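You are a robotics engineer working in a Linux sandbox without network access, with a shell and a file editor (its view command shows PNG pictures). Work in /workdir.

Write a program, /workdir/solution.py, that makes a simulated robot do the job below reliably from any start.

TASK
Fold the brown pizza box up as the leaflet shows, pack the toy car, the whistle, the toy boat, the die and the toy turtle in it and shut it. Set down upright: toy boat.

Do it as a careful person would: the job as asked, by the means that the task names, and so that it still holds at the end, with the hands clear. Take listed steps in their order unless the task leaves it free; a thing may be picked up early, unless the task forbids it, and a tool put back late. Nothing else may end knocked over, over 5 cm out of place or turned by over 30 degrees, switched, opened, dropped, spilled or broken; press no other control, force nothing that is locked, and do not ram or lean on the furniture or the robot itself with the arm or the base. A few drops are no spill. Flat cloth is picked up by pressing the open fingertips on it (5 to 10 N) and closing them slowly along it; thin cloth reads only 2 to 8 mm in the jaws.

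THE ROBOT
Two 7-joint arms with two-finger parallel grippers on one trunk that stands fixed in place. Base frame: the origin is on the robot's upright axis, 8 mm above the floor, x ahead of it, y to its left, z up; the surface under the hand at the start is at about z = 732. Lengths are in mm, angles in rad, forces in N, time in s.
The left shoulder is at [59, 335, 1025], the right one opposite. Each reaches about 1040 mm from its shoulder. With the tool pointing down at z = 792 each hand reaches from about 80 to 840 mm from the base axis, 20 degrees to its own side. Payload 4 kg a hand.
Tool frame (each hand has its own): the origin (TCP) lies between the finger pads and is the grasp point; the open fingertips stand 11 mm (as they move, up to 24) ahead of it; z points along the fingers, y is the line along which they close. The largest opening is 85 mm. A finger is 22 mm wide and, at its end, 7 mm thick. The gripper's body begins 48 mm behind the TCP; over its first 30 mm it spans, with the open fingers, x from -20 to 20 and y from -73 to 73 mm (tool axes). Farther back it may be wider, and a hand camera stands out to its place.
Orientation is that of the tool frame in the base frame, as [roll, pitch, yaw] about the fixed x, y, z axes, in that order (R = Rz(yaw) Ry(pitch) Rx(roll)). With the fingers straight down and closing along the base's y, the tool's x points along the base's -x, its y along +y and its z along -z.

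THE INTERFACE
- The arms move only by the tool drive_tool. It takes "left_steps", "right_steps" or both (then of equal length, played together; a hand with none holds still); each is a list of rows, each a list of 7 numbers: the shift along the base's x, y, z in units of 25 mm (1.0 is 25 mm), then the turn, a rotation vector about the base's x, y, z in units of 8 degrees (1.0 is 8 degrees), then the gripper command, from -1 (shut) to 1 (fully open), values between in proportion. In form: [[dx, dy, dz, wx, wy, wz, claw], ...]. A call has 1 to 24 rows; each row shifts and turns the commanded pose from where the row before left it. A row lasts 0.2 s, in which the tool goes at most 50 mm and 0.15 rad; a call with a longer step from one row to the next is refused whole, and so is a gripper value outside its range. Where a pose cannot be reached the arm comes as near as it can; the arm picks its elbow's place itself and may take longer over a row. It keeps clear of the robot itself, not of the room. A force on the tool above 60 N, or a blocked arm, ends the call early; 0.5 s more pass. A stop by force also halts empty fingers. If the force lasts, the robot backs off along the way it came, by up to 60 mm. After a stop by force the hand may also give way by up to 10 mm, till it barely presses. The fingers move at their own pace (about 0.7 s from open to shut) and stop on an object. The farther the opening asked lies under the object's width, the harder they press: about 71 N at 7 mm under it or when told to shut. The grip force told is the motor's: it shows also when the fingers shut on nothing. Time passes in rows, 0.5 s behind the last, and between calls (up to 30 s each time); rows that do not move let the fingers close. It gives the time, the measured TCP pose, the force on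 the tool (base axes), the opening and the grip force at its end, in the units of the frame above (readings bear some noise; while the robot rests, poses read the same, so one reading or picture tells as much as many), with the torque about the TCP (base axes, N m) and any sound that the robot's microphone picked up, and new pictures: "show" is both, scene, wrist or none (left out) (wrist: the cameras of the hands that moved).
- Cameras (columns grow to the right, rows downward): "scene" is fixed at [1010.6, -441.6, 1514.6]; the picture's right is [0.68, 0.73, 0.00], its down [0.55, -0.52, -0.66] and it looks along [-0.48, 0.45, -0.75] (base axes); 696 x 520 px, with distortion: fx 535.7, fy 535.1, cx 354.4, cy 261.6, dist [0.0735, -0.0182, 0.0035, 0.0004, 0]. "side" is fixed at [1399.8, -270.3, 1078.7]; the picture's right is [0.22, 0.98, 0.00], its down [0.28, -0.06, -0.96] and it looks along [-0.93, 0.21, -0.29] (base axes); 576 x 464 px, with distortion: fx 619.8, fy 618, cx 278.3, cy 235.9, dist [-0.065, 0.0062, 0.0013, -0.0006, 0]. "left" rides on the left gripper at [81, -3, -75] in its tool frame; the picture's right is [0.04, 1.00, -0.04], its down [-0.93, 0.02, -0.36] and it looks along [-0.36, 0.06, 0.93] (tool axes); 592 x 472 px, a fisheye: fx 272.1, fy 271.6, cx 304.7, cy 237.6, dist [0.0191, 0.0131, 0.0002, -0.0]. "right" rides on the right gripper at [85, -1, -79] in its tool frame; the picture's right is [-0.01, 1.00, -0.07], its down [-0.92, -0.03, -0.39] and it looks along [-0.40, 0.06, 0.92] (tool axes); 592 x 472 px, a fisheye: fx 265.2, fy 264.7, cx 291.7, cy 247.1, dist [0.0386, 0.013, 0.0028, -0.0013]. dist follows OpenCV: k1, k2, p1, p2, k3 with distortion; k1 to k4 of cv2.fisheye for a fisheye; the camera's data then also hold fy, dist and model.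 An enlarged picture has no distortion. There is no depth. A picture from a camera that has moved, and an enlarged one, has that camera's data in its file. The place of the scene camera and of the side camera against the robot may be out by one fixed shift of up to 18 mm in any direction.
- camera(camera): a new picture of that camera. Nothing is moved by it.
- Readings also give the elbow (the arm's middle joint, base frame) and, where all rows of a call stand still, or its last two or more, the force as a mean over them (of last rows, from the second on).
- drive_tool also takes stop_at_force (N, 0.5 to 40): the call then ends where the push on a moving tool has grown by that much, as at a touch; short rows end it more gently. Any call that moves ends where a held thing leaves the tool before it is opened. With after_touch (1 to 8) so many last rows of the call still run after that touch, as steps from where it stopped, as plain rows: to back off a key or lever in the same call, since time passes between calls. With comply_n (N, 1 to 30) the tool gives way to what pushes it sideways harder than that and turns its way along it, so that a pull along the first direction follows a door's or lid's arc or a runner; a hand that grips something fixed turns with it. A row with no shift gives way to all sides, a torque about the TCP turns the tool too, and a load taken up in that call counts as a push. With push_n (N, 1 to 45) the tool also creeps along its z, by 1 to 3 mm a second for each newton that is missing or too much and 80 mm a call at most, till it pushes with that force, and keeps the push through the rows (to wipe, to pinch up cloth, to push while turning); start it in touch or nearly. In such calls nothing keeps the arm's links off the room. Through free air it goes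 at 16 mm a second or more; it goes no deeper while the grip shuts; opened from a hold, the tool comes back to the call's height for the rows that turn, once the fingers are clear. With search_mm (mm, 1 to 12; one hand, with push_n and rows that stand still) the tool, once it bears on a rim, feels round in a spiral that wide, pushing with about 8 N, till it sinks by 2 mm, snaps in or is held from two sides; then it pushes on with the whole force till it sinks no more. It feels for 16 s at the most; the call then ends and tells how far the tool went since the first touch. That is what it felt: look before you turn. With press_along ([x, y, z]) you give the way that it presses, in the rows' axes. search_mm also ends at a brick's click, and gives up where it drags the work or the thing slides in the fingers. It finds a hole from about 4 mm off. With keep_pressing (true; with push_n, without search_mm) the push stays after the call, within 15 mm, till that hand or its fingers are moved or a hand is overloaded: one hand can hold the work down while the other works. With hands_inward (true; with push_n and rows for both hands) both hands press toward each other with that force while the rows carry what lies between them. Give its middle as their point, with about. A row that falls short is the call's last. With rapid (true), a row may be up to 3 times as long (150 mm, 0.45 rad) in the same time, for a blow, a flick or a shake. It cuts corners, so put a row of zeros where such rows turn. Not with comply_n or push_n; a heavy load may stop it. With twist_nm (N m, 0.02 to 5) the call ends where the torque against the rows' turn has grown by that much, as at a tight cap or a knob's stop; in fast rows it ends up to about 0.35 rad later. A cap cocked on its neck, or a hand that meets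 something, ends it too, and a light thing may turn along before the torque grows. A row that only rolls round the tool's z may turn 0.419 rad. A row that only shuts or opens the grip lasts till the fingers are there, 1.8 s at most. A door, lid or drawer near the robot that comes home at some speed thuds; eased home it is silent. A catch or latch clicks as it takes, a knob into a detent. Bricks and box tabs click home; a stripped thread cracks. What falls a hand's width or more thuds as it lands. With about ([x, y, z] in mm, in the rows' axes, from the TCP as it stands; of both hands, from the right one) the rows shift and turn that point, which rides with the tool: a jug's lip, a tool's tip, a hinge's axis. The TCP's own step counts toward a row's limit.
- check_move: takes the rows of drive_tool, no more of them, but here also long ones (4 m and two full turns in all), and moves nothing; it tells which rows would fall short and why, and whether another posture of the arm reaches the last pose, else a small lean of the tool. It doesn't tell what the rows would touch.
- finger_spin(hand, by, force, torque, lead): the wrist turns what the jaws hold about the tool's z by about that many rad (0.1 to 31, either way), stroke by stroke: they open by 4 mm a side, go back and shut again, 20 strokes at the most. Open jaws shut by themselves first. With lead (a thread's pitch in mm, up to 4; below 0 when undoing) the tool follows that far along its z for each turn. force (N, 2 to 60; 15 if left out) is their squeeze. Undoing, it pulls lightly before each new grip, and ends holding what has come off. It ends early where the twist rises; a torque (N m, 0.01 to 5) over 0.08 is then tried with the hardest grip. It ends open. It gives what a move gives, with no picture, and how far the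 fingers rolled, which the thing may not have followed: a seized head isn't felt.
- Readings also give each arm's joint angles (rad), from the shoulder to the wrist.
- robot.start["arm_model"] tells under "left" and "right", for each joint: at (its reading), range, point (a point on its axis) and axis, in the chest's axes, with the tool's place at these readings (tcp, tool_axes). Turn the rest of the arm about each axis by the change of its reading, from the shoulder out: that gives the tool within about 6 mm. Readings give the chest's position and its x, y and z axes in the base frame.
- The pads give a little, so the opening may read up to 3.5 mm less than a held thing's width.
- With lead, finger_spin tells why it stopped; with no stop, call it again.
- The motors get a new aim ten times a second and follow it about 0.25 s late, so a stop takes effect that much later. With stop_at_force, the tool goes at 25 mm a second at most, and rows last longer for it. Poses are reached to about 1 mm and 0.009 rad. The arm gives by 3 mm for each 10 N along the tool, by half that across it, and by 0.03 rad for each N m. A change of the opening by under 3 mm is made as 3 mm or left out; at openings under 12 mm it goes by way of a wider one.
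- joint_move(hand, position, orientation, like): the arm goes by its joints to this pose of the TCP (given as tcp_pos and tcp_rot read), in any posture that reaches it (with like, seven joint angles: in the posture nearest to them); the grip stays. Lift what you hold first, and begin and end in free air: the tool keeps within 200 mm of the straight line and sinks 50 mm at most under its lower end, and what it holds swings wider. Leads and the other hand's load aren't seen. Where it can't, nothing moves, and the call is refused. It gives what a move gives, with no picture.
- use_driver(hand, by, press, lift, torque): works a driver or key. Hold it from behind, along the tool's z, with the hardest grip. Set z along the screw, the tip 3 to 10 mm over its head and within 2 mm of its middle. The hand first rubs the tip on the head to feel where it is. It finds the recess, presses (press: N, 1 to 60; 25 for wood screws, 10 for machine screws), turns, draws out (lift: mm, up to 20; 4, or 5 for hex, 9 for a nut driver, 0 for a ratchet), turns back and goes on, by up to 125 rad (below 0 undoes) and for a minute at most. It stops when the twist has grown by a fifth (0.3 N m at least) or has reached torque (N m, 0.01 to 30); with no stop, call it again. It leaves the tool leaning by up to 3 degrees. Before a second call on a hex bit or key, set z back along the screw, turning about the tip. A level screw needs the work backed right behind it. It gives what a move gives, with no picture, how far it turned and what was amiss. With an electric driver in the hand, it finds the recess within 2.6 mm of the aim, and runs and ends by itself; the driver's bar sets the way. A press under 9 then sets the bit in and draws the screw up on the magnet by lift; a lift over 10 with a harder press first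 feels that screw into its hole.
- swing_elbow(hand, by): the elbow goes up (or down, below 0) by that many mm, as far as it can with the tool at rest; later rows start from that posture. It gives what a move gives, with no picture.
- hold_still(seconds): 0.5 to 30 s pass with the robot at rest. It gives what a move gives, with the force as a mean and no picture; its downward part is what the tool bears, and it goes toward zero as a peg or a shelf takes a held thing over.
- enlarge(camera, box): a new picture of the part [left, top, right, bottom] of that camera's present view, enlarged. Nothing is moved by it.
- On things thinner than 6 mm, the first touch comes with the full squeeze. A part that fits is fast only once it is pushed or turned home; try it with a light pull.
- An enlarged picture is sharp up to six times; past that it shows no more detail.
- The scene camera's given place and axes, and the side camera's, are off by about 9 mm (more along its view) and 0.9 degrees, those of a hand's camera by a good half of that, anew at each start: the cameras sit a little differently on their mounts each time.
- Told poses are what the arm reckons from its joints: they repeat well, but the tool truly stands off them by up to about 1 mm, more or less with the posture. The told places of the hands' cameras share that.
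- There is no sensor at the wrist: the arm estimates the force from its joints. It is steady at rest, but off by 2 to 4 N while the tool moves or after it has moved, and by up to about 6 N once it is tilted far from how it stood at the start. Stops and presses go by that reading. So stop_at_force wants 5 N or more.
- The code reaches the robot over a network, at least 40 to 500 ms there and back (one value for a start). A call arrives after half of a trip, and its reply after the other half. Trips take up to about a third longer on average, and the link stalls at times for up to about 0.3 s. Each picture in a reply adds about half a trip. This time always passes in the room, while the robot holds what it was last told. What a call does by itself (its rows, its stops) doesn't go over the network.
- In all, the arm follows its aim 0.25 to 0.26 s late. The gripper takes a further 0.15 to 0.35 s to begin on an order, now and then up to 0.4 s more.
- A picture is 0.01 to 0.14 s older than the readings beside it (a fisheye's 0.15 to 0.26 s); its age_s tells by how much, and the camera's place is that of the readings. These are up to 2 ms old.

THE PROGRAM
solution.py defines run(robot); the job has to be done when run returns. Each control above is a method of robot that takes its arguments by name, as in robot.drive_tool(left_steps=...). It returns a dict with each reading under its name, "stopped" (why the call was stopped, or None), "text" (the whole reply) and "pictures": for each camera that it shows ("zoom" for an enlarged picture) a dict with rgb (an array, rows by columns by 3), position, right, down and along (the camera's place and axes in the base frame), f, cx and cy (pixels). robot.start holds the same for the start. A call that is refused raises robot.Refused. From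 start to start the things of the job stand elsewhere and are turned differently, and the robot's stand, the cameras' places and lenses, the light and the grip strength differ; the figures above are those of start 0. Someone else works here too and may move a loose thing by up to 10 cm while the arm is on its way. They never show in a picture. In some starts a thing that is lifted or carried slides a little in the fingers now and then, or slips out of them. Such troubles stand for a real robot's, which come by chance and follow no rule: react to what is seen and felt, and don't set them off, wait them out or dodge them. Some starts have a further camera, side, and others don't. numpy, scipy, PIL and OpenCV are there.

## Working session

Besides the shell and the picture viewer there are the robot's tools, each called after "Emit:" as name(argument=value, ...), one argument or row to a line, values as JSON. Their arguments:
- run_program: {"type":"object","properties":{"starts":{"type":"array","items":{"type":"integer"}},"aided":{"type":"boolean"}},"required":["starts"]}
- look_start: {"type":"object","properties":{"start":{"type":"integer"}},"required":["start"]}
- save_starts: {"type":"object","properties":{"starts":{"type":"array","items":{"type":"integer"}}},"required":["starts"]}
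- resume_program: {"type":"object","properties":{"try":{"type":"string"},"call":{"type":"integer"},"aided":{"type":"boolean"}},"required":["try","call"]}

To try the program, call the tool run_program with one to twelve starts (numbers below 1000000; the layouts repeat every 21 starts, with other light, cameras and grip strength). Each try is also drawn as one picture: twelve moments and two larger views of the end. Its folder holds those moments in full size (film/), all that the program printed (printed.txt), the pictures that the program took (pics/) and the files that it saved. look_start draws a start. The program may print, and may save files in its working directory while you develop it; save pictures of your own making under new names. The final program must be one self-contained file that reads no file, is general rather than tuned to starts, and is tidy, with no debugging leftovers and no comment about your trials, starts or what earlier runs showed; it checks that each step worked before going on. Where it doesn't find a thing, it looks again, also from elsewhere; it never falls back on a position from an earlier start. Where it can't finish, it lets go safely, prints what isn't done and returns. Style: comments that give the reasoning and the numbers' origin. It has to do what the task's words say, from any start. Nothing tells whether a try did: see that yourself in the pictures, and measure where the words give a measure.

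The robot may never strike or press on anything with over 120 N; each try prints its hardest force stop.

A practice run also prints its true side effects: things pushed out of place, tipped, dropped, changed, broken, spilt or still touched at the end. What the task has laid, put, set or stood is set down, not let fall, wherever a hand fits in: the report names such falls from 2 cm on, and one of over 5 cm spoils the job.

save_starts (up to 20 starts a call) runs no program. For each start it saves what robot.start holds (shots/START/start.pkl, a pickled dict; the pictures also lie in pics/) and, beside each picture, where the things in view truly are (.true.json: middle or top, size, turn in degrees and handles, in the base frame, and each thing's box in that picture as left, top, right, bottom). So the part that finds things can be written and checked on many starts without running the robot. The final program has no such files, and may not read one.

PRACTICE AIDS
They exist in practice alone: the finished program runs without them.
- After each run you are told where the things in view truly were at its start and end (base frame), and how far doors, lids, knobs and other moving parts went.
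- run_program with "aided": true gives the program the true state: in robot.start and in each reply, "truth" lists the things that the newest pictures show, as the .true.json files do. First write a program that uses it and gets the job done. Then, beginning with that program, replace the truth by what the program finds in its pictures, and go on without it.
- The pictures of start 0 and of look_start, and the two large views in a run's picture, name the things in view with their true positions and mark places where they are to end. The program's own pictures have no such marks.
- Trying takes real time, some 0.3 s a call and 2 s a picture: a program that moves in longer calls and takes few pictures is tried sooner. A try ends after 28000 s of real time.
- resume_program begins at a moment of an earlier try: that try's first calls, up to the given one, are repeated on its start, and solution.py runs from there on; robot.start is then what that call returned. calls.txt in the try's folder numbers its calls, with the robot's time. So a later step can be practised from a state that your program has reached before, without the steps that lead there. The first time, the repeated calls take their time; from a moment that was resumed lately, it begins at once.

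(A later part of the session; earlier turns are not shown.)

```bash
cd /workdir; sed -n 314,720p dev/src/e_job.py
```

```text
        """
        self.eyes.find_toys(TOYS)
        if hand == 'left':
            self.make_room()
        self.press_base(OTHER[hand], 'firm press')
        box, (side, out), gap = self.box, self.own_side(hand), 40
        top += 6 * (box.folds['side', side] > 60)   # it has sprung back too far once

        def route(y):
            def on_edge(x_first, z_first, x_second, z_second):
                apart = (x_first - x_second) * out + (z_first - z_second) * Z
                across = unit(apart + np.sqrt((gap + 4) ** 2 - apart @ apart) * upright(out)[:, 1])
                camera = unit(np.cross(Z, across))
                middle = box(side * (SIDE_EDGE + (x_first + x_second) / 2), y, (z_first + z_second) / 2)
                return middle + FINGER * camera, np.stack([camera, across, np.cross(camera, across)], 1), gap

            def on_face(fold, opening=gap):
                c, s = cos_sin(fold)
                axes = leaned(upright(out), out, np.clip((fold - 60) / 3, 0, 20))
                touch = box(side * (HALF + 28 * c + 1.5 * s), y, 1.5 + 28 * s - 1.5 * c)
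                return touch + FINGER * axes[:, 0], axes, opening

            back = [on_face(fold, gap + 6) for fold in (top, 120, 90)]
            return [[on_edge(7, 55, 11, 55), on_edge(7, 8, 11, 8)],
                    [on_edge(7, -2, 11, -2), on_edge(-13, -2, -7, -2)],
                    [on_edge(-13, 7, -7, 0), on_edge(-13, 7, -13, 0), on_edge(-7, 7, -13, 0)],
                    [on_edge(-9, 13, -15, 13), on_edge(-19, 18, -19, 18)],
                    [on_face(fold) for fold in np.linspace(75, top, 8)],
                    back + [shifted(back[-1], 25 * out + z * Z) for z in (12, 45)]]

        down, press, pry, under, over, away = self.start(hand, route, self.places_beside(hand, box))
        for way, step in ((down[1:], 40), (press, 4), (pry, 2), (under, 3), (over, 6)):
            self.arms.follow(hand, way, step)
        self.arms.wait(10)   # a crease that is held bent springs back some 12 degrees less
        self.arms.follow(hand, away, step=15)

    def fold_ear(self, hand, end, top):
        """Sweep an ear round its crease with the shut fingers, 36 mm out from it."""
        self.press_base(OTHER[hand], 'light press')
        box, (side, out) = self.box, self.own_side(hand)
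        name = ('back ear' if end > 0 else 'front ear'), side
        top += 6 * (box.folds[name] > 60)
        up, inward = towards(out, Z, 82), towards(Z, -out, 82)

        def route(camera, lean):
            axes = leaned(leaned(upright(towards(out, self.near(), camera)), out, 10), unit(self.near() + out), lean)

            def on_ear(fold):
                along, face = towards(end * box.y, inward, fold), towards(-inward, end * box.y, fold)
                finger = abs(face @ axes[:, :2]) @ (FINGER, 7.5) + max(0, 25 * face @ axes[:, 2])
                return box(side * HALF, end * EAR, 1.5) + 14 * up + 36 * along + (1.5 + finger) * face, axes, 0

            first = on_ear(min(-30, box.folds[name] - 14))
            return [[shifted(first, 55 * up)],
                    [first] + [on_ear(fold) for fold in np.linspace(0, top, 12)],
                    [on_ear(fold) for fold in (130, 105, 80, 55)] + [shifted(on_ear(55), 55 * up)]]

        _, sweep, away = self.start(hand, route, (0, -55), (0, 8, 16, 24))
        self.arms.follow(hand, sweep, step=20)
        self.arms.wait(3 if end > 0 else 1)
        self.arms.follow(hand, away, step=30)

    def square_side(self, hand):
        """Folding its ears pulls a side open by some degrees; a push to square takes that back."""
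        self.press_base(OTHER[hand], 'light press')
        box, (side, out) = self.box, self.own_side(hand)

        def route(lean):
            axes = leaned(upright(out), self.near(), lean)
            return [[(box(side * x, -50, z), axes, 0)
                     for x, z in ((115, 70), (115, 25), (92, 25), (115, 25), (115, 70))]]

        way, = self.start(hand, route, (0, 10, 20))
        self.arms.follow(hand, way[1:], step=20)

    def fold_sides(self):
        for hand, top in (('right', 161), ('left', 157)):
            self.fold(('side', self.own_side(hand)[0]), 85, 78, self.fold_side, hand, top)

    def fold_ears(self):
        """A back ear under some 80 degrees would prop the back wall open."""
        for hand in HANDS:
            side, _ = self.own_side(hand)
            self.box.folds['side', side] -= 5
            self.fold(('back ear', side), 89, 80, self.fold_ear, hand, 1, 160)
            self.fold(('front ear', side), 83, 72, self.fold_ear, hand, -1, 155)
        self.fold(('side', side), 86, 80, self.square_side, 'right')

    # --- The front wall -----------------------------------------------------------------

    def roll_front(self):
        """Raise the front wall, roll the inner wall over the ears and press its tabs home.

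        The left hand holds its side and tips the blank up on the lid's end, so that the right
        fingers, leaned to make a ramp, get under the front panel. They push it upright and its
        upper half over; then they open astride the wall and pinch the two layers together. The
        pinch is low, as the tabs jam on the base if the inner wall is pushed near its top.
        """
        arms, hand = self.arms, 'right'
        if self.again:
            self.square_side(hand)
        tipped = self.hold_side('left', 30, lambda grip: [
            self.carried(grip, self.box.origin, self.box.yaw, -pitch, 308) for pitch in np.arange(0, 8, 1.5)])
        self.eyes.look({('side', self.own_side('left')[0]): 90})
        box, (side, out) = self.box, self.own_side(hand)

        def on_inner(fold, reach=26):
            """y and z of a point on the inner wall's face. Three quarters of its fold are at
            the rim's first crease, till that is square."""
            (rim_c, rim_s), (c, s) = cos_sin(min(90, 0.75 * fold)), cos_sin(fold)
            return vec(-HALF + RIM * rim_s + reach * s - 1.5 * c, 1.5 + WALL + RIM * rim_c + reach * c + 1.5 * s)

        def finger_at(y, z, opening=0, lean=0):
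            """The pose with the inner finger's tip there."""
            c, s = cos_sin(lean)
            return (box(side * 44, y - c * opening / 2, z + s * opening / 2),
                    leaned(leaned(upright(out), out, 7), box.y, lean), opening)

        rolling = [on_inner(fold, np.interp(fold, (105, 150), (26, 31))) for fold in range(105, 151, 5)]
        together = ([finger_at(y, z, y + 83.5, -6 * (i < 2)) for i, (y, z) in enumerate(rolling)]
                    + [finger_at(opening - 83, 8, opening) for opening in (28, 24, 20, 16, 12)])
        shut = finger_at(FRONT, 8)
        twist = [(shut[0], turn(Z, 38 * side) @ shut[1], 0), shut]

        def from_flat(skew):
            way = towards(out, self.near(), skew)
            lean = 6 * (skew > 20 and self.near() @ box.y > 0)

            def ramp(x, y, z):
                return box(side * x, y, z) - self.near() * 20 * cos_sin(skew)[1], leaned(upright(way), way, 45), 0

            lifting = [ramp(66, -HALF - 9 - 75 * c, max(12, 72 * s - 25.5))
                       for c, s in map(cos_sin, range(38, 87, 8))]
            astride = ([finger_at(*on_inner(100), opening, 12) for opening in range(0, 45, 4)]
                       + [finger_at(*on_inner(100), 44, less) for less in (6, 0, -6)])
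            return [[ramp(115, -155, 70), ramp(105, -155, 12)],
                    [ramp(66, -155, 12)],
                    lifting + [ramp(66, -98, 74), finger_at(*on_inner(0) - (11, 2), 0, lean)],
                    [finger_at(*on_inner(fold) - (7.5, 2), 0, lean) for fold in (20, 40, 60)]
                    + [finger_at(*on_inner(80), 0, 6)] + astride,
                    together + twist]

        def from_half_rolled(lean):
            """Creases that have been folded once are too soft to pull the wall upright. So the
            fingers come open and askew, the outer one 15 mm lower, and that one pushes the wall."""
            axes = leaned(leaned(upright(towards(out, box.y, 35)), out, 25), box.y, lean)
            way = [(box(side * 44, y, z), axes, 64) for y, z in ((-145, 100), (-145, 41), (-80, 41), (-64, 35))]
            return [way[:2], way[2:], together + twist]

        if box.folds['inner']:
            down, over, _ = self.start(hand, from_half_rolled, (0, 6, -6))
            arms.follow(hand, down[1:], step=15)
        else:
            down, under, up, over, _ = self.start(hand, from_flat, (0, 15, -15, 24, -25))
            arms.follow(hand, down[1:])
            arms.follow('left', tipped[1:], carrying=True)
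            arms.follow(hand, under, step=10)
            arms.follow('left', tipped[-2::-1], carrying=True)
            arms.follow(hand, up, step=10)
            self.eyes.look({'front': 88})
            if self.box.folds['front'] < 60:
                raise Failed('the front wall has not come up')
        arms.clicks = 0
        self.box.folds.update(rim=45, inner=42)
        arms.follow(hand, over, step=5)
        arms.follow(hand, together + [shut], step=4)
        if arms.grip(hand, 0) > 11:
            arms.follow(hand, twist)   # a weak grip stalls; twisted, the pads wedge the layers together
        self.pinch(hand, 7, 12, 'both layers of the front wall')
        self.draw_back(hand, 30)
        arms.follow(hand, [finger_at(FRONT, 78), finger_at(FRONT, 52)])
        for depth in (10, 16, 22):   # 17 to 37 N on the wall's top
            if arms.clicks < 2:
                arms.follow(hand, [finger_at(FRONT, 45 - depth)], step=4)
        arms.follow(hand, [finger_at(FRONT, 95)], step=12)
        self.let_go('left')

    def front_stands(self):
        """Tabs that have not clicked home let the wall spring back to half its angles."""
        if self.arms.clicks < 2:
            self.eyes.look({'front': 50})
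            if abs(self.box.folds['front'] - 90) > 6 or not self.again:
                return False
        folds = self.box.folds
        self.box.folds = folds | LOCKED
        self.eyes.look({'front': 90})
        stands = abs(self.box.folds['front'] - 90) <= 10
        self.box.folds = folds | (LOCKED if stands else {'front': 50})
        return stands

    def fold_front(self):
        self.repeat(self.front_stands, self.roll_front)

    # --- Back wall, flap and wings ------------------------------------------------------

    def lid_is_flat(self):
        """Once it has been raised upright, it rests at about 40 degrees."""
        return self.box.folds['back'] < 27

    def along_lid(self, rise):
        return towards(self.box.y, Z, rise)

    def under_lid(self, hand, rise, lean, camera, reach=130, opening=85):
        """The pose that bears the straight lid, risen so far, on one finger under its wing's
        edge. The other finger is then in front of it, ready to pinch."""
        side, out = self.own_side(hand)
        (c, s), (lean_c, lean_s) = cos_sin(rise), cos_sin(lean)
        x = np.interp(lean, (25, 35), (106, 100))
        below = ((110 - x) * lean_c + FINGER) / lean_s
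        return (self.box(side * x, HALF + reach * c + 1.5 * s - opening / 2, 1.5 + reach * s - below),
                leaned(upright(camera * out), out, lean), opening)

    def lifting_legs(self, hand, first, lean, camera):
        """Legs that come in beside the lid, go under it where it has risen to the first angle,
        and raise it upright. A low lid is taken farther out, to stay above the toys."""
        out = self.own_side(hand)[1]
        up = [self.under_lid(hand, rise, lean, camera, np.interp(rise, (30, 70), (160, 130)))
              for rise in np.linspace(first, 92, 10)]
        return [[shifted(up[0], 28 * out + z * Z) for z in (60, 0)], up[:1], up[1:]]

    def hold_front(self, hand, x=50, leans=(25, 15, 35)):
        """Take over the hold on the front wall, leaning out of the other hand's way."""
        def route(lean, camera):
            box, (side, out) = self.box, self.own_side(hand)
            axes = leaned(upright(camera * out), out, lean)
            return [[(box(side * x, FRONT, z), axes, 36)] for z in (80, 10 + lean / 2)]

        if hand not in self.holds:
            _, down = self.approach(self.start, hand, route, leans, (1, -1), crowded=True)
            self.arms.follow(hand, down, step=20)
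            self.pinch(hand, 7, 12, 'the front wall')
            self.holds[hand] = 'front', down[0]
        self.let_go(OTHER[hand])

    def settle(self, hand):
        """Work on the lid rolls the box by a few degrees in the hand that holds it. Loosened
        for a moment, that hand lets it lie flat again."""
        self.arms.grip(hand, 22)
        self.pinch(hand, 7, 12, 'the front wall')

    def work_place(self):
        """Where to stand the box for the rest: near where it is and clear of the toys, far enough
        out for the arms to work on the lid, and near enough to reach the front wall."""
        box = self.box
        toys = np.reshape([toy.foot for toy in self.eyes.toys.values() if not box.over_base(toy.foot)], (-1, 3))
        best = 590 - abs(box.origin[1] + 80) / 5

        def cost(place):
            gaps = np.linalg.norm(np.maximum(0, abs(toys - place)[:, :2] - 83), axis=1)
            return (abs(place[0] - best) + abs(place[1] - box.origin[1] + 10) / 2
                    + 5 * np.maximum(0, 55 - gaps).sum())

        return min((vec(best + x, box.origin[1] + y, box.origin[2])
                    for x in range(-60, 11, 10) for y in (0, -10, -20, -30)), key=cost)

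    def turn_round(self):
        """Take the box by its front wall and turn its lid towards the robot: the arms do not reach
        over a lid that stands on the far side. It turns clockwise, away from the leaflet. While the
        lid is flat, the box is lifted and tipped to clear the toys. Returns the way that sets it down."""
        self.park('left')
        if self.place is None:
            self.eyes.find_toys(TOYS)
            self.place = Box(self.work_place(), 90)
        place, flat = self.place, self.lid_is_flat()

        def route(lean, first_pitch, swerve):
            box = self.box
            spin = (place.yaw - box.yaw + 250) % 360 - 250
            grip = box(-40, FRONT, 22), leaned(upright(-box.x), -box.x, lean), 36

            def at(part, lift):
                middle = box.origin + (place.origin - box.origin) * part - swerve * np.sin(np.pi * part) * (X + Y / 2)
                return self.carried(grip, middle + 32 * flat * lift * Z, box.yaw + spin * part,
                                    flat * lift * (first_pitch + (8 - first_pitch) * part), -HALF)

            return [[shifted(grip, 60 * Z)], [grip],
                    [at(0, 0.3), at(0, 0.7)] + [at(part, 1) for part in np.linspace(0, 1, 3 + int(abs(spin) / 7))],
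                    [at(1, lift) for lift in (0.7, 0.4, 0.2, 0.1, 0)]]

        choices = ([25], (8, 3), (0, 40, 80, 120, 160)) if flat else ((10, 0, 25), [0], [0])
        _, down, around, set_down = self.approach(self.start, 'right', route, *choices, crowded=flat)
        self.arms.follow('right', down, step=20)
        self.pinch('right', 7, 12, 'the front wall')
        self.holds['right'] = 'front', down[0]
        self.arms.follow('right', around, step=20, carrying=True)
        self.eyes.move_box(self.box, Box(place.origin, place.yaw, self.box.folds))
        return set_down

    def stand_box(self, yaw=90):
        """Stand the box at the work place, turned so, unless it is there already."""
        self.place = Box(self.place.origin, yaw)
        if self.box.shift_to(self.place) > 35:
            self.clear_hands()
            self.arms.follow('right', self.turn_round(), carrying=True)
            self.let_go('right')
            self.eyes.look()

    def fold_flap(self, hand):
        """Raise the lid, which folds the back wall; then pinch the flap and twist it over. The
        lid is lowered meanwhile, so that the wrist need not turn so far. A lid that is still flat
        is laid on the finger, as the box is set down from its turn."""
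        set_down = None
        if self.lid_is_flat():
            set_down = self.turn_round()
            self.box.folds['back'] = 25
        else:
            self.stand_box()
            self.hold_front(OTHER[hand], 40)
        arms, box, (side, out) = self.arms, self.box, self.own_side(hand)

        def route(lean, lowest, camera):
            def on_flap(rise, fold, opening=0):
                along = self.along_lid(rise + fold)
                return (box(side * 25, HALF, 1.5) + (WALL + LID) * self.along_lid(rise) + 15 * along,
                        coming_from(towards(along, out, 20), camera * out), opening)

            legs = self.lifting_legs(hand, 25 if set_down else 30, lean, camera)
            axes = legs[1][0][1]
            onto = ([self.under_lid(hand, 90, lean, camera, opening=gap) for gap in (70, 55, 40, 30, 20)]
                    + [(box(side * x, HALF - 8.5, z), axes, 20) for x, z in ((90, 160), (62, 188), (48, 206))]
                    + [shifted(on_flap(90, 0, gap), -box.y * (gap - 3) / 2) for gap in (20, 12, 6)])
            free = on_flap(50, 70, 50)
            return legs + [onto, [on_flap(90, 0)],
                           [on_flap(90 + (lowest - 90) * part, 125 * part) for part in np.linspace(0.07, 1, 14)],
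                           [on_flap(lowest + (50 - lowest) * part ** 2, 125 - 55 * part) for part in np.linspace(0.2, 1, 6)]
                           + [free, free, shifted(free, -50 * free[1][:, 2])]]

        beside, under, up, onto, grip, twist, away = self.start(hand, route, (38, 31, 25), (40, 30, 20), (-1, 1))
        arms.follow(hand, beside[1:])
        arms.follow(hand, under, step=10)
        if set_down:
            arms.follow(OTHER[hand], set_down, carrying=True)
        arms.follow(hand, up, step=15)
        arms.follow(hand, onto + grip, step=12)
        self.pinch(hand, 1, 6, 'the flap')
        arms.follow(hand, twist, step=15)
        arms.follow(hand, away, step=20)
        box.folds['back'] = 38
        self.settle(OTHER[hand])

    def twist_wing(self, hand):
        """Raise the lid, pinch a wing and twist it in. The finger inside stops it near 120
        degrees, which leaves it about half folded."""
        self.stand_box()
        self.hold_front(OTHER[hand])
        arms, box, (side, out) = self.arms, self.box, self.own_side(hand)

        def route(lean, lowest, camera):
            def on_wing(rise, fold, opening=0):
                along = towards(out, self.along_lid(rise + 90), fold)
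                return (box(side * WING, HALF, 1.5) + 122 * self.along_lid(rise) + 19 * along,
                        coming_from(towards(self.along_lid(rise), along, 45), camera * along), opening)

            free = on_wing(52, 58, 30)
            return self.lifting_legs(hand, min(32, box.folds['back'] - 8), lean, camera) + [
                [shifted(on_wing(90, 0, gap), -box.y * (gap - 3) / 2) for gap in (85, 70, 55, 40, 30, 20, 12, 6)],
                [on_wing(90, 0)],
                [on_wing(90 + (lowest - 90) * part, 118 * part) for part in np.linspace(0.07, 1, 14)],
                [on_wing(lowest + (52 - lowest) * part, 118 - 60 * part) for part in np.linspace(0.15, 1, 7)]
                + [free, free, shifted(free, -55 * free[1][:, 2])]]

        beside, under, up, onto, grip, twist, away = self.start(hand, route, (35, 25), (60, 45), (-1, 1))
        for way, step in ((beside[1:], 40), (under, 10), (up, 15), (onto + grip, 12)):
            arms.follow(hand, way, step)
        self.pinch(hand, 1, 6, 'a wing')
        arms.follow(hand, twist, step=15)
        arms.follow(hand, away, step=20)
        self.settle(OTHER[hand])

    def pinch_wing(self, hand):
        """Raise the lid on one finger and squeeze the half folded wing nearly flat on it with the
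        other. Only a wing that then rests square goes inside the side when the lid shuts."""
        self.stand_box()
        self.hold_front(OTHER[hand])
        box, (side, out) = self.box, self.own_side(hand)

        def route(last_lean, camera):
            def fork(rise, fold):
                (c, s), (rise_c, rise_s) = cos_sin(fold), cos_sin(rise)
                behind = box(side * (WING - 24), HALF + 2 + 190 * rise_c, (WALL + LID) * rise_s - 36)
                span = out * (24 + 25 * c + 1.5 * s) + box.y * (1.5 * c - 25 * s - 2)
                way = side * unit(np.cross(Z, span))
                axes = leaned(upright(camera * way), way, np.interp(fold, (50, 158), (rise / 6 - 3, last_lean)))
                return behind + span / 2 + FINGER * camera * axes[:, 0], axes, np.linalg.norm(span)

            up = [fork(rise, 50) for rise in np.linspace(min(40, box.folds['back'] - 4), 90, 8)]
            up = [shifted(up[0], 50 * out + 40 * Z), shifted(up[0], 40 * out)] + up
            squeeze = [fork(90, fold) for fold in np.linspace(60, 158, 9)]
            return [up, squeeze, [opened(pose, pose[2] + 4) for pose in (up + squeeze)[::-1]]]

        up, squeeze, away = self.start(hand, route, (35, 25), (1, -1))
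        self.arms.follow(hand, up[1:], step=15)
        self.arms.follow(hand, squeeze, step=5)
        self.arms.grip(hand, 8.3)   # the wing is then at 162 degrees, and comes to rest at 95
        self.arms.wait(5)
        self.arms.follow(hand, away, step=20)
        self.settle(OTHER[hand])

    def square_wing(self, hand):
        self.fold(('wing', self.own_side(hand)[0]), 94, 88, self.pinch_wing, hand)

    def fold_lid(self):
        self.fold('flap', 62, 48, self.fold_flap, 'left')
        for hand in HANDS:
            self.fold(('wing', self.own_side(hand)[0]), 58, 44, self.twist_wing, hand)
            self.square_wing(hand)
        self.let_go('left')
```

```bash
cd /workdir; cat dev/src/a_head.py dev/src/b_box.py dev/src/c_arms.py
```

```text
"""Fold the pizza box as its leaflet shows, pack five toys in it and shut it.

The order is the leaflet's: sides, ears, front wall, inner wall, back wall, wings and
flap, then the toys, then the lid. One hand always holds the light box while the other
folds. Card springs back by nearly half, so each crease is bent well past square.

The box is followed by fitting a jointed model of it to the edges in the pictures. That
gives its place before each step and the angles of its creases after it.

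Lengths are in mm and angles in degrees, but for the joints' (rad).
"""
import contextlib
import itertools
import re

import cv2
import numpy as np
from scipy.spatial.transform import Rotation

X, Y, Z = np.eye(3)
HANDS = ('left', 'right')
OTHER = {'left': 'right', 'right': 'left'}


class Failed(Exception):
    """A step did not work, or cannot be done safely."""


class NoWay(Failed):
    """An arm has no clear way to where it is wanted."""


def vec(*numbers):
    return np.array(numbers, float)


def unit(v):
    return v / np.linalg.norm(v)


def cos_sin(degrees):
    return np.cos(np.radians(degrees)), np.sin(np.radians(degrees))


def turn(axis, degrees):
    """The matrix that turns about an axis."""
    return Rotation.from_rotvec(unit(axis) * np.radians(degrees)).as_matrix()


def towards(start, end, degrees):
    """The direction that lies so many degrees from one unit vector to a second, square one."""
    c, s = cos_sin(degrees)
    return c * start + s * end


def heading(way):
    return np.degrees(np.arctan2(way[1], way[0]))


def wrapped(degrees):
    return (degrees + 180) % 360 - 180


class Blocks:
    """Cuboids to keep clear of, each given as (middle, axes in columns, half sizes)."""

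    def __init__(self, blocks):
        self.middles, self.axes, self.halves = (np.array(part, float) for part in zip(*blocks))

    def local(self, points):
        return (points - self.middles[:, None]) @ self.axes

    def distance(self, points):
        outside = np.maximum(0, abs(self.local(points)) - self.halves[:, None])
        return np.linalg.norm(outside, axis=2).min(axis=0)

    def hide(self, points, eye):
        """For each flat block and each point, whether the block lies between point and eye."""
        start, end = self.local(points), self.local(eye[None])
        part = start[..., 2:] / (start - end)[..., 2:]
        return (abs(part[..., 0] - 0.5) < 0.5) & (
            abs(start + part * (end - start)) < self.halves[:, None]).all(axis=2)


# ---------------------------------------------------------------------------------------
# The box. Its frame lies on the table under the middle of its base: x across, y to the
# lid, z up. The figures are measured on the die-cut blank.

CARD = 3.0          # thickness; the creases turn about the card's middle
HALF = 81.5         # from the middle to each of the base's four creases
SIDE_EDGE = 122.7   # from the middle to a flat side's outer edge
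WALL = 41.2         # a wall, from its crease to its top
EAR = 78.0          # from the middle to the ears' creases
RIM = 6.8           # the strip between front wall and inner wall
FRONT = -78.0       # the middle of the finished double front wall
LID = 153.3         # from the lid's crease to the flap's
WING = 77.0         # from the middle to a wing's crease


def mirrored(outline):
    return [(-x, y) for x, y in reversed(outline)]


def whole(right_half):
    return right_half + mirrored(right_half)


def cut_blank():
    """Each panel: its parent, a point on its crease, the way out from there, its outline."""
    panels = {
        'base': (None, None, None, whole([(HALF, -HALF), (HALF, HALF)])),
        'front': ('base', -HALF * Y, -Y, whole([(83, -122.6), (83, -HALF)])),
        'rim': ('front', -122.6 * Y, -Y, whole([(78.5, -129.4), (78.5, -122.6)])),
        'inner': ('rim', -129.4 * Y, -Y, whole([(28, -167.4), (29, -170.4), (61, -170.4), (62, -167.4),
                                                (76, -167.4), (78.5, -129.4)])),
        'back': ('base', HALF * Y, Y, whole([(HALF, HALF), (HALF, 122.8)])),
        'lid': ('back', 122.8 * Y, Y, whole([(WING, 122.8), (WING, 276.1)])),
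        'flap': ('lid', 276.1 * Y, Y, whole([(72, 276.1), (61, 308.4)])),
    }
    pairs = {
        'side': ('base', HALF * X, X, [(HALF, -EAR), (SIDE_EDGE, -EAR), (SIDE_EDGE, EAR), (HALF, EAR)]),
        'front ear': ('side', -EAR * Y, -Y, [(84.5, -EAR), (84.5, -130.4), (110.5, -130.4),
                                             (120.6, -110.4), (120.6, -EAR)]),
        'back ear': ('side', EAR * Y, Y, [(120.6, EAR), (120.6, 107.6), (110.5, 127.6),
                                          (84.5, 127.6), (84.5, EAR)]),
        'wing': ('lid', WING * X, X, [(WING, 129.5), (84, 131), (92, 137), (100, 147.5),
                                      (110, 166), (110, 256.5), (WING, 270)]),
    }
    for (name, (parent, crease, out, outline)), side in itertools.product(pairs.items(), (1, -1)):
        flip = vec(side, 1, 1)
        panels[name, side] = ((parent, side) if parent in pairs else parent, crease * flip,
                              out * flip, outline if side > 0 else mirrored(outline))
    return panels


PANELS = cut_blank()


class Box:
    """Where the box stands and how far each crease is folded (0 is flat)."""

    def __init__(self, origin, yaw, folds=None):
        self.origin, self.yaw = np.array(origin, float), yaw
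        self.axes = turn(Z, yaw)
        self.x, self.y = self.axes[:, 0], self.axes[:, 1]
        self.folds = dict(folds or dict.fromkeys(PANELS, 0.0))

    def __call__(self, x, y, z):
        return self.origin + self.axes @ (x, y, z)

    def local(self, point):
        return (point - self.origin) @ self.axes

    def shift_to(self, other):
        """How far the walls have to move, at most, to stand like the other box's."""
        return np.linalg.norm(other.origin - self.origin) + HALF * np.linalg.norm(other.x - self.x)

    def over_base(self, point):
        return abs(self.local(point)[:2]).max() < HALF

    def floor_under(self, point):
        return vec(*point[:2], self.origin[2] + CARD * self.over_base(point))

    def frames(self):
        """For each panel, the turn and shift that take it from the flat blank into the room."""
        frames = {'base': (self.axes, self.origin)}
        for name, (parent, crease, out, _) in PANELS.items():
            if parent:
                axes, shift = frames[parent]
                fold, pivot = turn(np.cross(out, Z), self.folds[name]), crease + CARD / 2 * Z
                frames[name] = axes @ fold, shift + axes @ (pivot - fold @ pivot)
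        return frames

    def blocks(self):
        blocks = []
        for name, (axes, shift) in self.frames().items():
            low, high = np.min(PANELS[name][3], axis=0), np.max(PANELS[name][3], axis=0)
            blocks.append((shift + axes @ vec(*(low + high), CARD) / 2, axes,
                           vec(*(high - low), CARD) / 2))
        return blocks


def oblong(x0, x1, y0, y1, *heights):
    return list(itertools.product((x0, x1), (y0, y1), heights))


def disc(x, y, radius, *heights):
    return [(x + radius * c, y + radius * s, z) for c, s in map(cos_sin, range(0, 360, 30)) for z in heights]


# Each toy in the task's order: its length, width and height, good to some percent; two weighted
# sums of red, green and blue that are both positive only for its hue; and its coloured parts.
TOYS = {
    'toy car': ((48, 28, 22), ((0, -1, 1), (-1.6, 1.3, 0.3)),
                [oblong(-24, 24, -11.5, 11.5, 4, 13) + oblong(-14, 6, -10, 10, 22)]),
    'whistle': ((51, 25, 18), ((1, -1.7, 0.7), (1, 0.5, -1.5)),
                [disc(-13, 0, 12.5, 0, 18), oblong(-13, 25.5, 5.5, 12.5, 1, 17)]),
    'toy boat': ((49, 25, 28), ((-1.3, 2.3, -1), (2, -1, -1)),
                 [oblong(-24.5, 0, -12.5, 12.5, 3, 12) + disc(8, 0, 12.5, 3, 12) + [(24.5, 0, 12)],
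                  oblong(-18, 2, -8, 8, 12, 21)]),
    'die': ((24, 24, 24), ((-0.4, -0.9, 1.3), (2, -1.7, -0.3)), [oblong(-11.5, 11.5, -11.5, 11.5, 1, 23)]),
    'toy turtle': ((44, 30, 20), ((-1, 1, 0), (0, 1, -1)),
                   [disc(-5, 0, 15, 4, 10) + disc(-5, 0, 7, 20), disc(16, 0, 5.5, 5, 11)]
                   + [disc(x, y, 4, 1, 5) for x in (7, -16) for y in (11.5, -11.5)]),
}


class Toy:
    def __init__(self, name, foot, yaw):
        self.name, self.foot, self.yaw = name, foot, yaw
        self.size = vec(*TOYS[name][0])

    def half_extent(self, yaw):
        """How far it reaches from its middle, along x and y of axes turned by the yaw."""
        return (abs(turn(Z, self.yaw - yaw)) @ self.size)[:2] / 2

    def shift_to(self, other):
        """How far off a finger aimed at this toy would meet the other. Its ends count alike."""
        alike = 4 if self.name == 'die' else 2
        return np.linalg.norm(other.foot - self.foot) + abs(wrapped(alike * (other.yaw - self.yaw))) / alike / 4

    def gripped(self, axes):
        """The toy once pads with these tool axes have turned it square to them."""
        return Toy(self.name, self.foot, self.yaw + wrapped(4 * (heading(axes[:, 1]) - self.yaw)) / 4)

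    def block(self):
        return self.foot + Z * self.size[2] / 2, turn(Z, self.yaw), self.size / 2


def leaflet_block(foot, yaw):
    """The leaflet, 420 by 328, leans back on a stand at 54 degrees from the middle of its foot."""
    axes = turn(Z, yaw) @ turn(X, 54)
    return foot + 164 * axes[:, 1], axes, vec(210, 164, 0)


# ---------------------------------------------------------------------------------------
# The arms. A pose is (point between the fingertips, tool axes, opening).

DOWN = np.diag([-1.0, 1, -1])   # the tool's axes with the fingers straight down

# Balls that cover gripper, camera and wrist (tool x, y, z, radius), and balls that cover
# the arm (weights of shoulder, elbow and wrist, radius).
HAND_BALLS = vec((0, 40, -55, 32), (0, -40, -55, 32), (0, 0, -95, 46), (0, 0, -145, 48),
                 (0, 0, -195, 48), (0, 0, -250, 55), (-50, 0, -135, 36), (85, 0, -85, 28),
                 (55, 25, -150, 28), (55, -25, -150, 28))
ARM_BALLS = vec((0, 0, 1, 62), (0, .2, .8, 52), (0, .4, .6, 48), (0, .6, .4, 50),
                (0, .8, .2, 55), (.25, .75, 0, 60), (.5, .5, 0, 55), (0, 1, 0, 72))
RADII = np.r_[HAND_BALLS[:, 3], ARM_BALLS[:, 3]]
WRIST = 309   # from the TCP back to the middle of the wrist

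# A route's margin is its least gap in mm, or its least way to a joint's limit in 0.01 rad.
# The arm model is good to about 6 mm; more than 20 is not worth searching for.
LEAST_MARGIN, GOOD_MARGIN = 4, 20


def tip_ahead(opening):
    """How far the fingertips stand ahead of the TCP: they swing on links 57 mm long."""
    return np.sqrt(57.15 ** 2 - (opening / 2 - 5.3) ** 2) - 32.8


def upright(camera):
    """Tool axes with the fingers down and the camera on the given side."""
    return np.stack([camera, np.cross(camera, Z), -Z], axis=1)


def leaned(axes, way, degrees):
    """These tool axes with the hand's body leaned over that way."""
    return turn(np.cross(Z, way), degrees) @ axes


def coming_from(back, camera):
    """Tool axes with the hand's body that way from the tips, and the camera near that side."""
    x = unit(camera - back * (camera @ back))
    return np.stack([x, np.cross(x, back), -back], axis=1)


def tilt_and_yaw(axes):
    normal = np.cross(axes[:, 2], Z)
    sine = np.linalg.norm(normal)
    tilt = normal / max(sine, 1e-9) * np.arctan2(sine, -axes[2, 2])
    level = Rotation.from_rotvec(-tilt).as_matrix() @ axes @ DOWN
    return tilt, heading(level[:, 0])


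def shifted(pose, shift):
    return pose[0] + shift, pose[1], pose[2]


def opened(pose, opening):
    return pose[0], pose[1], opening


def rows_along(start, way, step=40, turn_step=0.14, long_way=False):
    """Cut a way into rows of (TCP, axes, opening). Tilt and yaw are blended apart, so a hand
    that turns round never leans more than at either end."""
    rows = []
    for (tip0, axes0, gap0), (tip1, axes1, gap1) in zip([start] + way, way):
        (tilt0, yaw0), (tilt1, yaw1) = tilt_and_yaw(axes0), tilt_and_yaw(axes1)
        spin = wrapped(yaw1 - yaw0)
        if long_way and abs(spin) > 1:
            spin -= 360 * np.sign(spin)
        angle = (1.05 * np.hypot(np.linalg.norm(tilt1 - tilt0), np.radians(spin))
                 + 0.3 * np.linalg.norm(np.cross(tilt0, tilt1)))
        count = int(max(1, np.ceil(np.linalg.norm(tip1 - tip0) / step - 1e-6),
                        np.ceil(angle / turn_step)))
        for part in np.arange(1, count + 1) / count:
            axes = (Rotation.from_rotvec(tilt0 + (tilt1 - tilt0) * part).as_matrix()
                    @ turn(Z, yaw0 + spin * part) @ DOWN)
            gap = gap0 + (gap1 - gap0) * part
            rows.append((tip0 + (tip1 - tip0) * part - axes[:, 2] * tip_ahead(gap), axes, gap))
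    return rows


def finger_points(opening):
    """Points along the gripper's edges, in the tool frame. The pads are 38 long, 22 wide and
    7.5 thick; behind them the links spread to the gripper's body."""
    back = np.arange(0, 105, 8)
    wide = np.interp(back, (38, 48), (11, 19))
    outer = opening / 2 + np.interp(back, (32, 48, 72, 100), (7.5, 22, 48 - opening / 4, 63 - opening / 2.6))
    return np.vstack([np.stack([x * wide, y * across, tip_ahead(opening) - back], axis=1)
                      for x in (1, -1) for y in (1, -1)
                      for across in (outer, np.full(len(back), opening / 2))])


class Chain:
    """One arm's joints, to try a route out before the arm goes along it."""

    def __init__(self, model, chest, chest_axes):
        to_base = np.array(chest_axes)
        self.rest, self.limits = np.array(model['at']), np.array(model['range'])
        self.points = model['point'] @ to_base + chest
        self.spins = np.array([unit(axis) for axis in model['axis'] @ to_base])
        self.crosses = [np.cross(np.eye(3), spin) for spin in self.spins]
        self.tcp, self.tool = model['tcp'] @ to_base + chest, (model['tool_axes'] @ to_base).T
        self.shoulder = self.points[1]

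    def forward(self, joints):
        """TCP, tool axes, and each joint's point and axis."""
        axes, shift = np.eye(3), np.zeros(3)
        points, spins = np.empty((7, 3)), np.empty((7, 3))
        for i, (angle, cross) in enumerate(zip(joints - self.rest, self.crosses)):
            points[i], spins[i] = axes @ self.points[i] + shift, axes @ self.spins[i]
            axes = axes + axes @ (np.sin(angle) * cross + (1 - np.cos(angle)) * cross @ cross)
            shift = points[i] - axes @ self.points[i]
        return axes @ self.tcp + shift, axes @ self.tool, points, spins

    def step(self, joints, tcp, tool):
        """The joints after a row, and their margin. The robot moves them as little as it can."""
        for _ in range(3):
            at, axes, points, spins = self.forward(joints)
            jacobian = np.vstack([np.cross(spins, at - points).T / 1000, spins.T])
            miss = np.r_[(tcp - at) / 1000, Rotation.from_matrix(tool @ axes.T).as_rotvec()]
            joints = joints + jacobian.T @ np.linalg.solve(
                jacobian @ jacobian.T + 1e-4 * np.eye(6), miss)
            if np.linalg.norm(miss) < 0.01:
                break
        if np.linalg.norm(miss[:3]) > 0.02:
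            return joints, -100
        return joints, 100 * min(min(joints - self.limits[:, 0]), min(self.limits[:, 1] - joints))

    def swing(self, joints, third):
        """Postures, 0.35 rad apart, that swing the elbow round with the tool at rest till the
        third joint reads so much. None if a limit is in the way."""
        tcp, tool = self.forward(joints)[:2]
        postures = [joints]
        for _ in range(80):
            if abs(joints[2] - third) < 0.03:
                return postures[1:] + ([] if joints is postures[-1] else [joints])
            push = np.clip(2 * (third - joints[2]), -0.3, 0.3)
            joints, margin = self.step(joints + push * np.eye(7)[2], tcp, tool)
            if margin < 3:
                break
            if abs(joints - postures[-1]).max() > 0.35:
                postures.append(joints)
        return None

    def balls(self, joints):
        tcp, tool, points, _ = self.forward(joints)
        return np.vstack([tcp + HAND_BALLS[:, :3] @ tool.T, ARM_BALLS[:, :3] @ points[[1, 3, 5]]])


class Arms:
    """Moves the hands. Rows count from the commanded pose, which lies deeper than the measured
    one while a hand presses, so that pose is kept here."""

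    def __init__(self, robot):
        self.robot, self.reading, self.clicks = robot, robot.start, 0
        self.chains = {hand: Chain(robot.start['arm_model'][hand], robot.start['chest position'],
                                   robot.start['chest axes']) for hand in HANDS}
        self.told = {hand: (*self.measured(hand), min(85, self.opening(hand))) for hand in HANDS}
        self.leaflet = None
        self.left_needs = None   # a y that the right elbow is to stay right of, for the left arm's sake

    def take(self, reply):
        self.reading = reply
        self.clicks += sum(line.count('click') for line in reply['text'].split('\n')
                           if line.startswith('heard'))

    def measured(self, hand):
        return (vec(*self.reading[hand + '_tcp_pos']),
                Rotation.from_euler('xyz', self.reading[hand + '_tcp_rot']).as_matrix())

    def opening(self, hand):
        return self.reading[hand + '_opening']

    def joints(self, hand):
        return vec(*self.reading[hand + '_joint angles'])

    def force(self, hand):
        return vec(*self.reading[hand + '_contact_force'])

    def tip(self, hand):
        tcp, axes = self.measured(hand)
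        return tcp + axes[:, 2] * tip_ahead(self.opening(hand))

    def pose(self, hand):
        tcp, axes, opening = self.told[hand]
        return tcp + axes[:, 2] * tip_ahead(opening), axes, opening

    def balls(self, hand):
        return self.chains[hand].balls(self.joints(hand))

    def wait(self, seconds):
        self.take(self.robot.hold_still(seconds=seconds))

    def steps(self, hand, rows, carrying=False):
        """Rows as drive_tool wants them, none longer than it allows. A hand that carries is told
        to shut, whatever opening its poses have."""
        steps = []
        for tcp, axes, opening in rows:
            was_at, was_turned, _ = self.told[hand]
            shift, spin = tcp - was_at, Rotation.from_matrix(axes @ was_turned.T).as_rotvec()
            shift = shift / max(1, np.linalg.norm(shift) / 49.5)
            spin = spin / max(1, np.linalg.norm(spin) / 0.148)
            steps.append(np.r_[shift / 25, np.degrees(spin) / 8,
                               -1 if carrying else np.clip(opening / 42.5 - 1, -1, 1)].tolist())
            self.told[hand] = (was_at + shift, Rotation.from_rotvec(spin).as_matrix() @ was_turned,
                               opening)
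        return steps

    def play(self, hand, rows, carrying=False, **feel):
        """Go through the rows. Returns whether a touch that was asked for ended them."""
        other, press = OTHER[hand], None
        while rows:
            steps = {hand + '_steps': self.steps(hand, rows[:24], carrying)}
            if press:
                steps[other + '_steps'] = self.steps(other, [press] * len(rows[:24]))
            self.take(self.robot.drive_tool(**steps, **feel))
            why, text = self.reading['stopped'], self.reading['text']
            if 'out of reach' in text or 'leant' in text:
                why = 'it cannot get there'
            if not why:
                rows, press = rows[24:], None
                continue
            # Any stop takes both hands' commanded poses back to where they are.
            press = self.told[other]
            self.told = {h: (*self.measured(h), self.told[h][2]) for h in HANDS}
            if feel and 'force' in why:
                return True
            if carrying or 'left the tool' not in why:
                raise Failed(f'the {hand} hand was stopped: {why}')
            # Card that was only pushed has left the fingers: go on, with the other's press.
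            rows = rows[max(1, int(re.search(r'row (\d+)', text).group(1)) - 1):]
        return False

    def follow(self, hand, way, step=40, **how):
        return self.play(hand, rows_along(self.pose(hand), list(way), step), **how)

    def shift(self, hand, shift, step=40, **how):
        return self.follow(hand, [shifted(self.pose(hand), shift)], step, **how)

    def grip(self, hand, opening):
        """Move the fingers with their tips staying level, and give the opening they get to."""
        self.follow(hand, [opened(self.pose(hand), opening)] * 2)
        return self.opening(hand)

    def hand_margin(self, hand, rows, things, carrying=False):
        """The part of the margin that needs no joints. Arm straight and arm folded, the wrist
        is 735 and 243 from the shoulder. Things on the table are known better than the arm's
        shape, so a gap to them counts 2.5 times. A toy that is carried reaches 26 from the tips."""
        margin = GOOD_MARGIN
        for tcp, axes, opening in rows:
            reach = np.linalg.norm(tcp - WRIST * axes[:, 2] - self.chains[hand].shoulder)
            balls, radii = tcp + HAND_BALLS[:, :3] @ axes.T, HAND_BALLS[:, 3]
            margin = min(margin, 735 - reach, reach - 243, *(self.leaflet.distance(balls) - radii))
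            if things:
                fingers = tcp + finger_points(opening) @ axes.T
                margin = min(margin, 2.5 * things.distance(fingers).min(),
                             2.5 * (things.distance(balls) - radii)[2:].min())
            if carrying:
                margin = min(margin, 2.5 * (things.distance(tcp[None] + 24 * axes[:, 2])[0] - 26))
            if margin < LEAST_MARGIN:
                break
        return margin

    def fits(self, hand, poses, things):
        rows = [(tip - axes[:, 2] * tip_ahead(opening), axes, opening) for tip, axes, opening in poses]
        return self.hand_margin(hand, rows, None) > 15 and self.hand_margin(hand, rows, things) > 7

    def arm_margin(self, hand, joints, rows, floor):
        """The margin of the joints, to the other arm and to the leaflet. The elbow is kept above
        the shoulder, where there is no furniture. Gives up under the floor."""
        chain, others, margin = self.chains[hand], self.balls(OTHER[hand]), GOOD_MARGIN
        for tcp, axes, _ in rows:
            joints, to_limit = chain.step(joints, tcp, axes)
            balls = chain.balls(joints)
            apart = np.linalg.norm(balls[:, None] - others, axis=2) - RADII - RADII[:, None]
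            margin = min(margin, to_limit, apart.min(), *(self.leaflet.distance(balls) - RADII),
                         (balls[-1, 2] - chain.shoulder[2] - 25) / 4)
            if margin < floor:
                break
        # For what comes next, the elbow had better not end up hanging over towards the other
        # arm, nor the forearm twisted far round.
        inwards = unit(np.cross(Z, balls[len(HAND_BALLS)] - chain.shoulder)) * (1 if hand == 'right' else -1)
        hanging, twisted = ((balls[-1] - chain.shoulder) @ inwards - 50) / 40, 6 * (abs(joints[4]) - 1.6)
        if hand == 'right' and self.left_needs is not None:
            hanging = max(hanging, (balls[-1, 1] - self.left_needs) / 3)
        return min(margin, GOOD_MARGIN - max(0, hanging) - max(0, twisted))

    def travels(self, hand, goal, things, carrying):
        """For either way of turning, the best of a straight way to the goal and some that rise at
        their ends, as (rows, margin, cost)."""
        ends = self.pose(hand), goal
        low = min(tip[2] for tip, _, _ in ends)
        for long_way in (False, True):
            found = []
            for rises in ((), (50, 50), (110, 110), (180, 180), (150, 50), (50, 150)):
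                way = [shifted(end, Z * max(0, low + rise - end[0][2])) for end, rise in zip(ends, rises)]
                rows = rows_along(ends[0], way + [goal], long_way=long_way)
                margin = self.hand_margin(hand, rows, things, carrying)
                found.append((rows, margin, 2 * long_way + sum(rises) / 200))
                if margin >= GOOD_MARGIN:
                    break
            yield max(found, key=lambda travel: travel[1] - travel[2])

    def prepare(self, hand, routes, things, touching=True, carrying=False):
        """Choose among routes, each a list of legs, each a list of poses; go to the first pose of
        the best and return its legs. Earlier routes are preferred. The way there keeps clear of
        the things, and so does a route that is not meant to touch them."""
        chain, joints = self.chains[hand], self.joints(hand)
        swings = [[]] + list(filter(None, (chain.swing(joints, j) for j in (0, .4, -.4, .8, -.8))))
        best, best_score, rank = None, -np.inf, -1
        for legs in routes:
            first, *rest = itertools.chain(*legs)
            work = rows_along(first, [first] + rest, 60 if touching else 15, 0.25)
            work_margin = self.hand_margin(hand, work, None if touching else things)
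            if work_margin < LEAST_MARGIN:
                continue
            rank += 1
            dislike = 3 * np.sqrt(rank)
            if GOOD_MARGIN - dislike <= best_score:
                break
            if work_margin - dislike <= best_score:
                continue
            for (rows, travel_margin, cost), (k, swing) in itertools.product(
                    self.travels(hand, first, things, carrying), enumerate(swings)):
                cost += dislike + k / 3
                floor, margin = max(LEAST_MARGIN, best_score + cost), min(work_margin, travel_margin)
                if margin > floor:
                    margin = min(margin, self.arm_margin(hand, ([joints] + swing)[-1], rows + work, floor))
                if margin > floor:
                    best, best_score = (legs, rows, swing), margin - cost
        if not best:
            raise NoWay(f'the {hand} hand has no clear way')
        legs, rows, swing = best
        tcp, axes, _ = self.told[hand]
        for posture in swing:
            self.take(self.robot.joint_move(
                hand=hand, position=tcp.tolist(), like=posture.tolist(),
                orientation=Rotation.from_matrix(axes).as_euler('xyz').tolist()))
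        self.play(hand, rows, carrying)
        self.score = best_score, rank, len(rows), len(swing)  #DEV
        return legs
```

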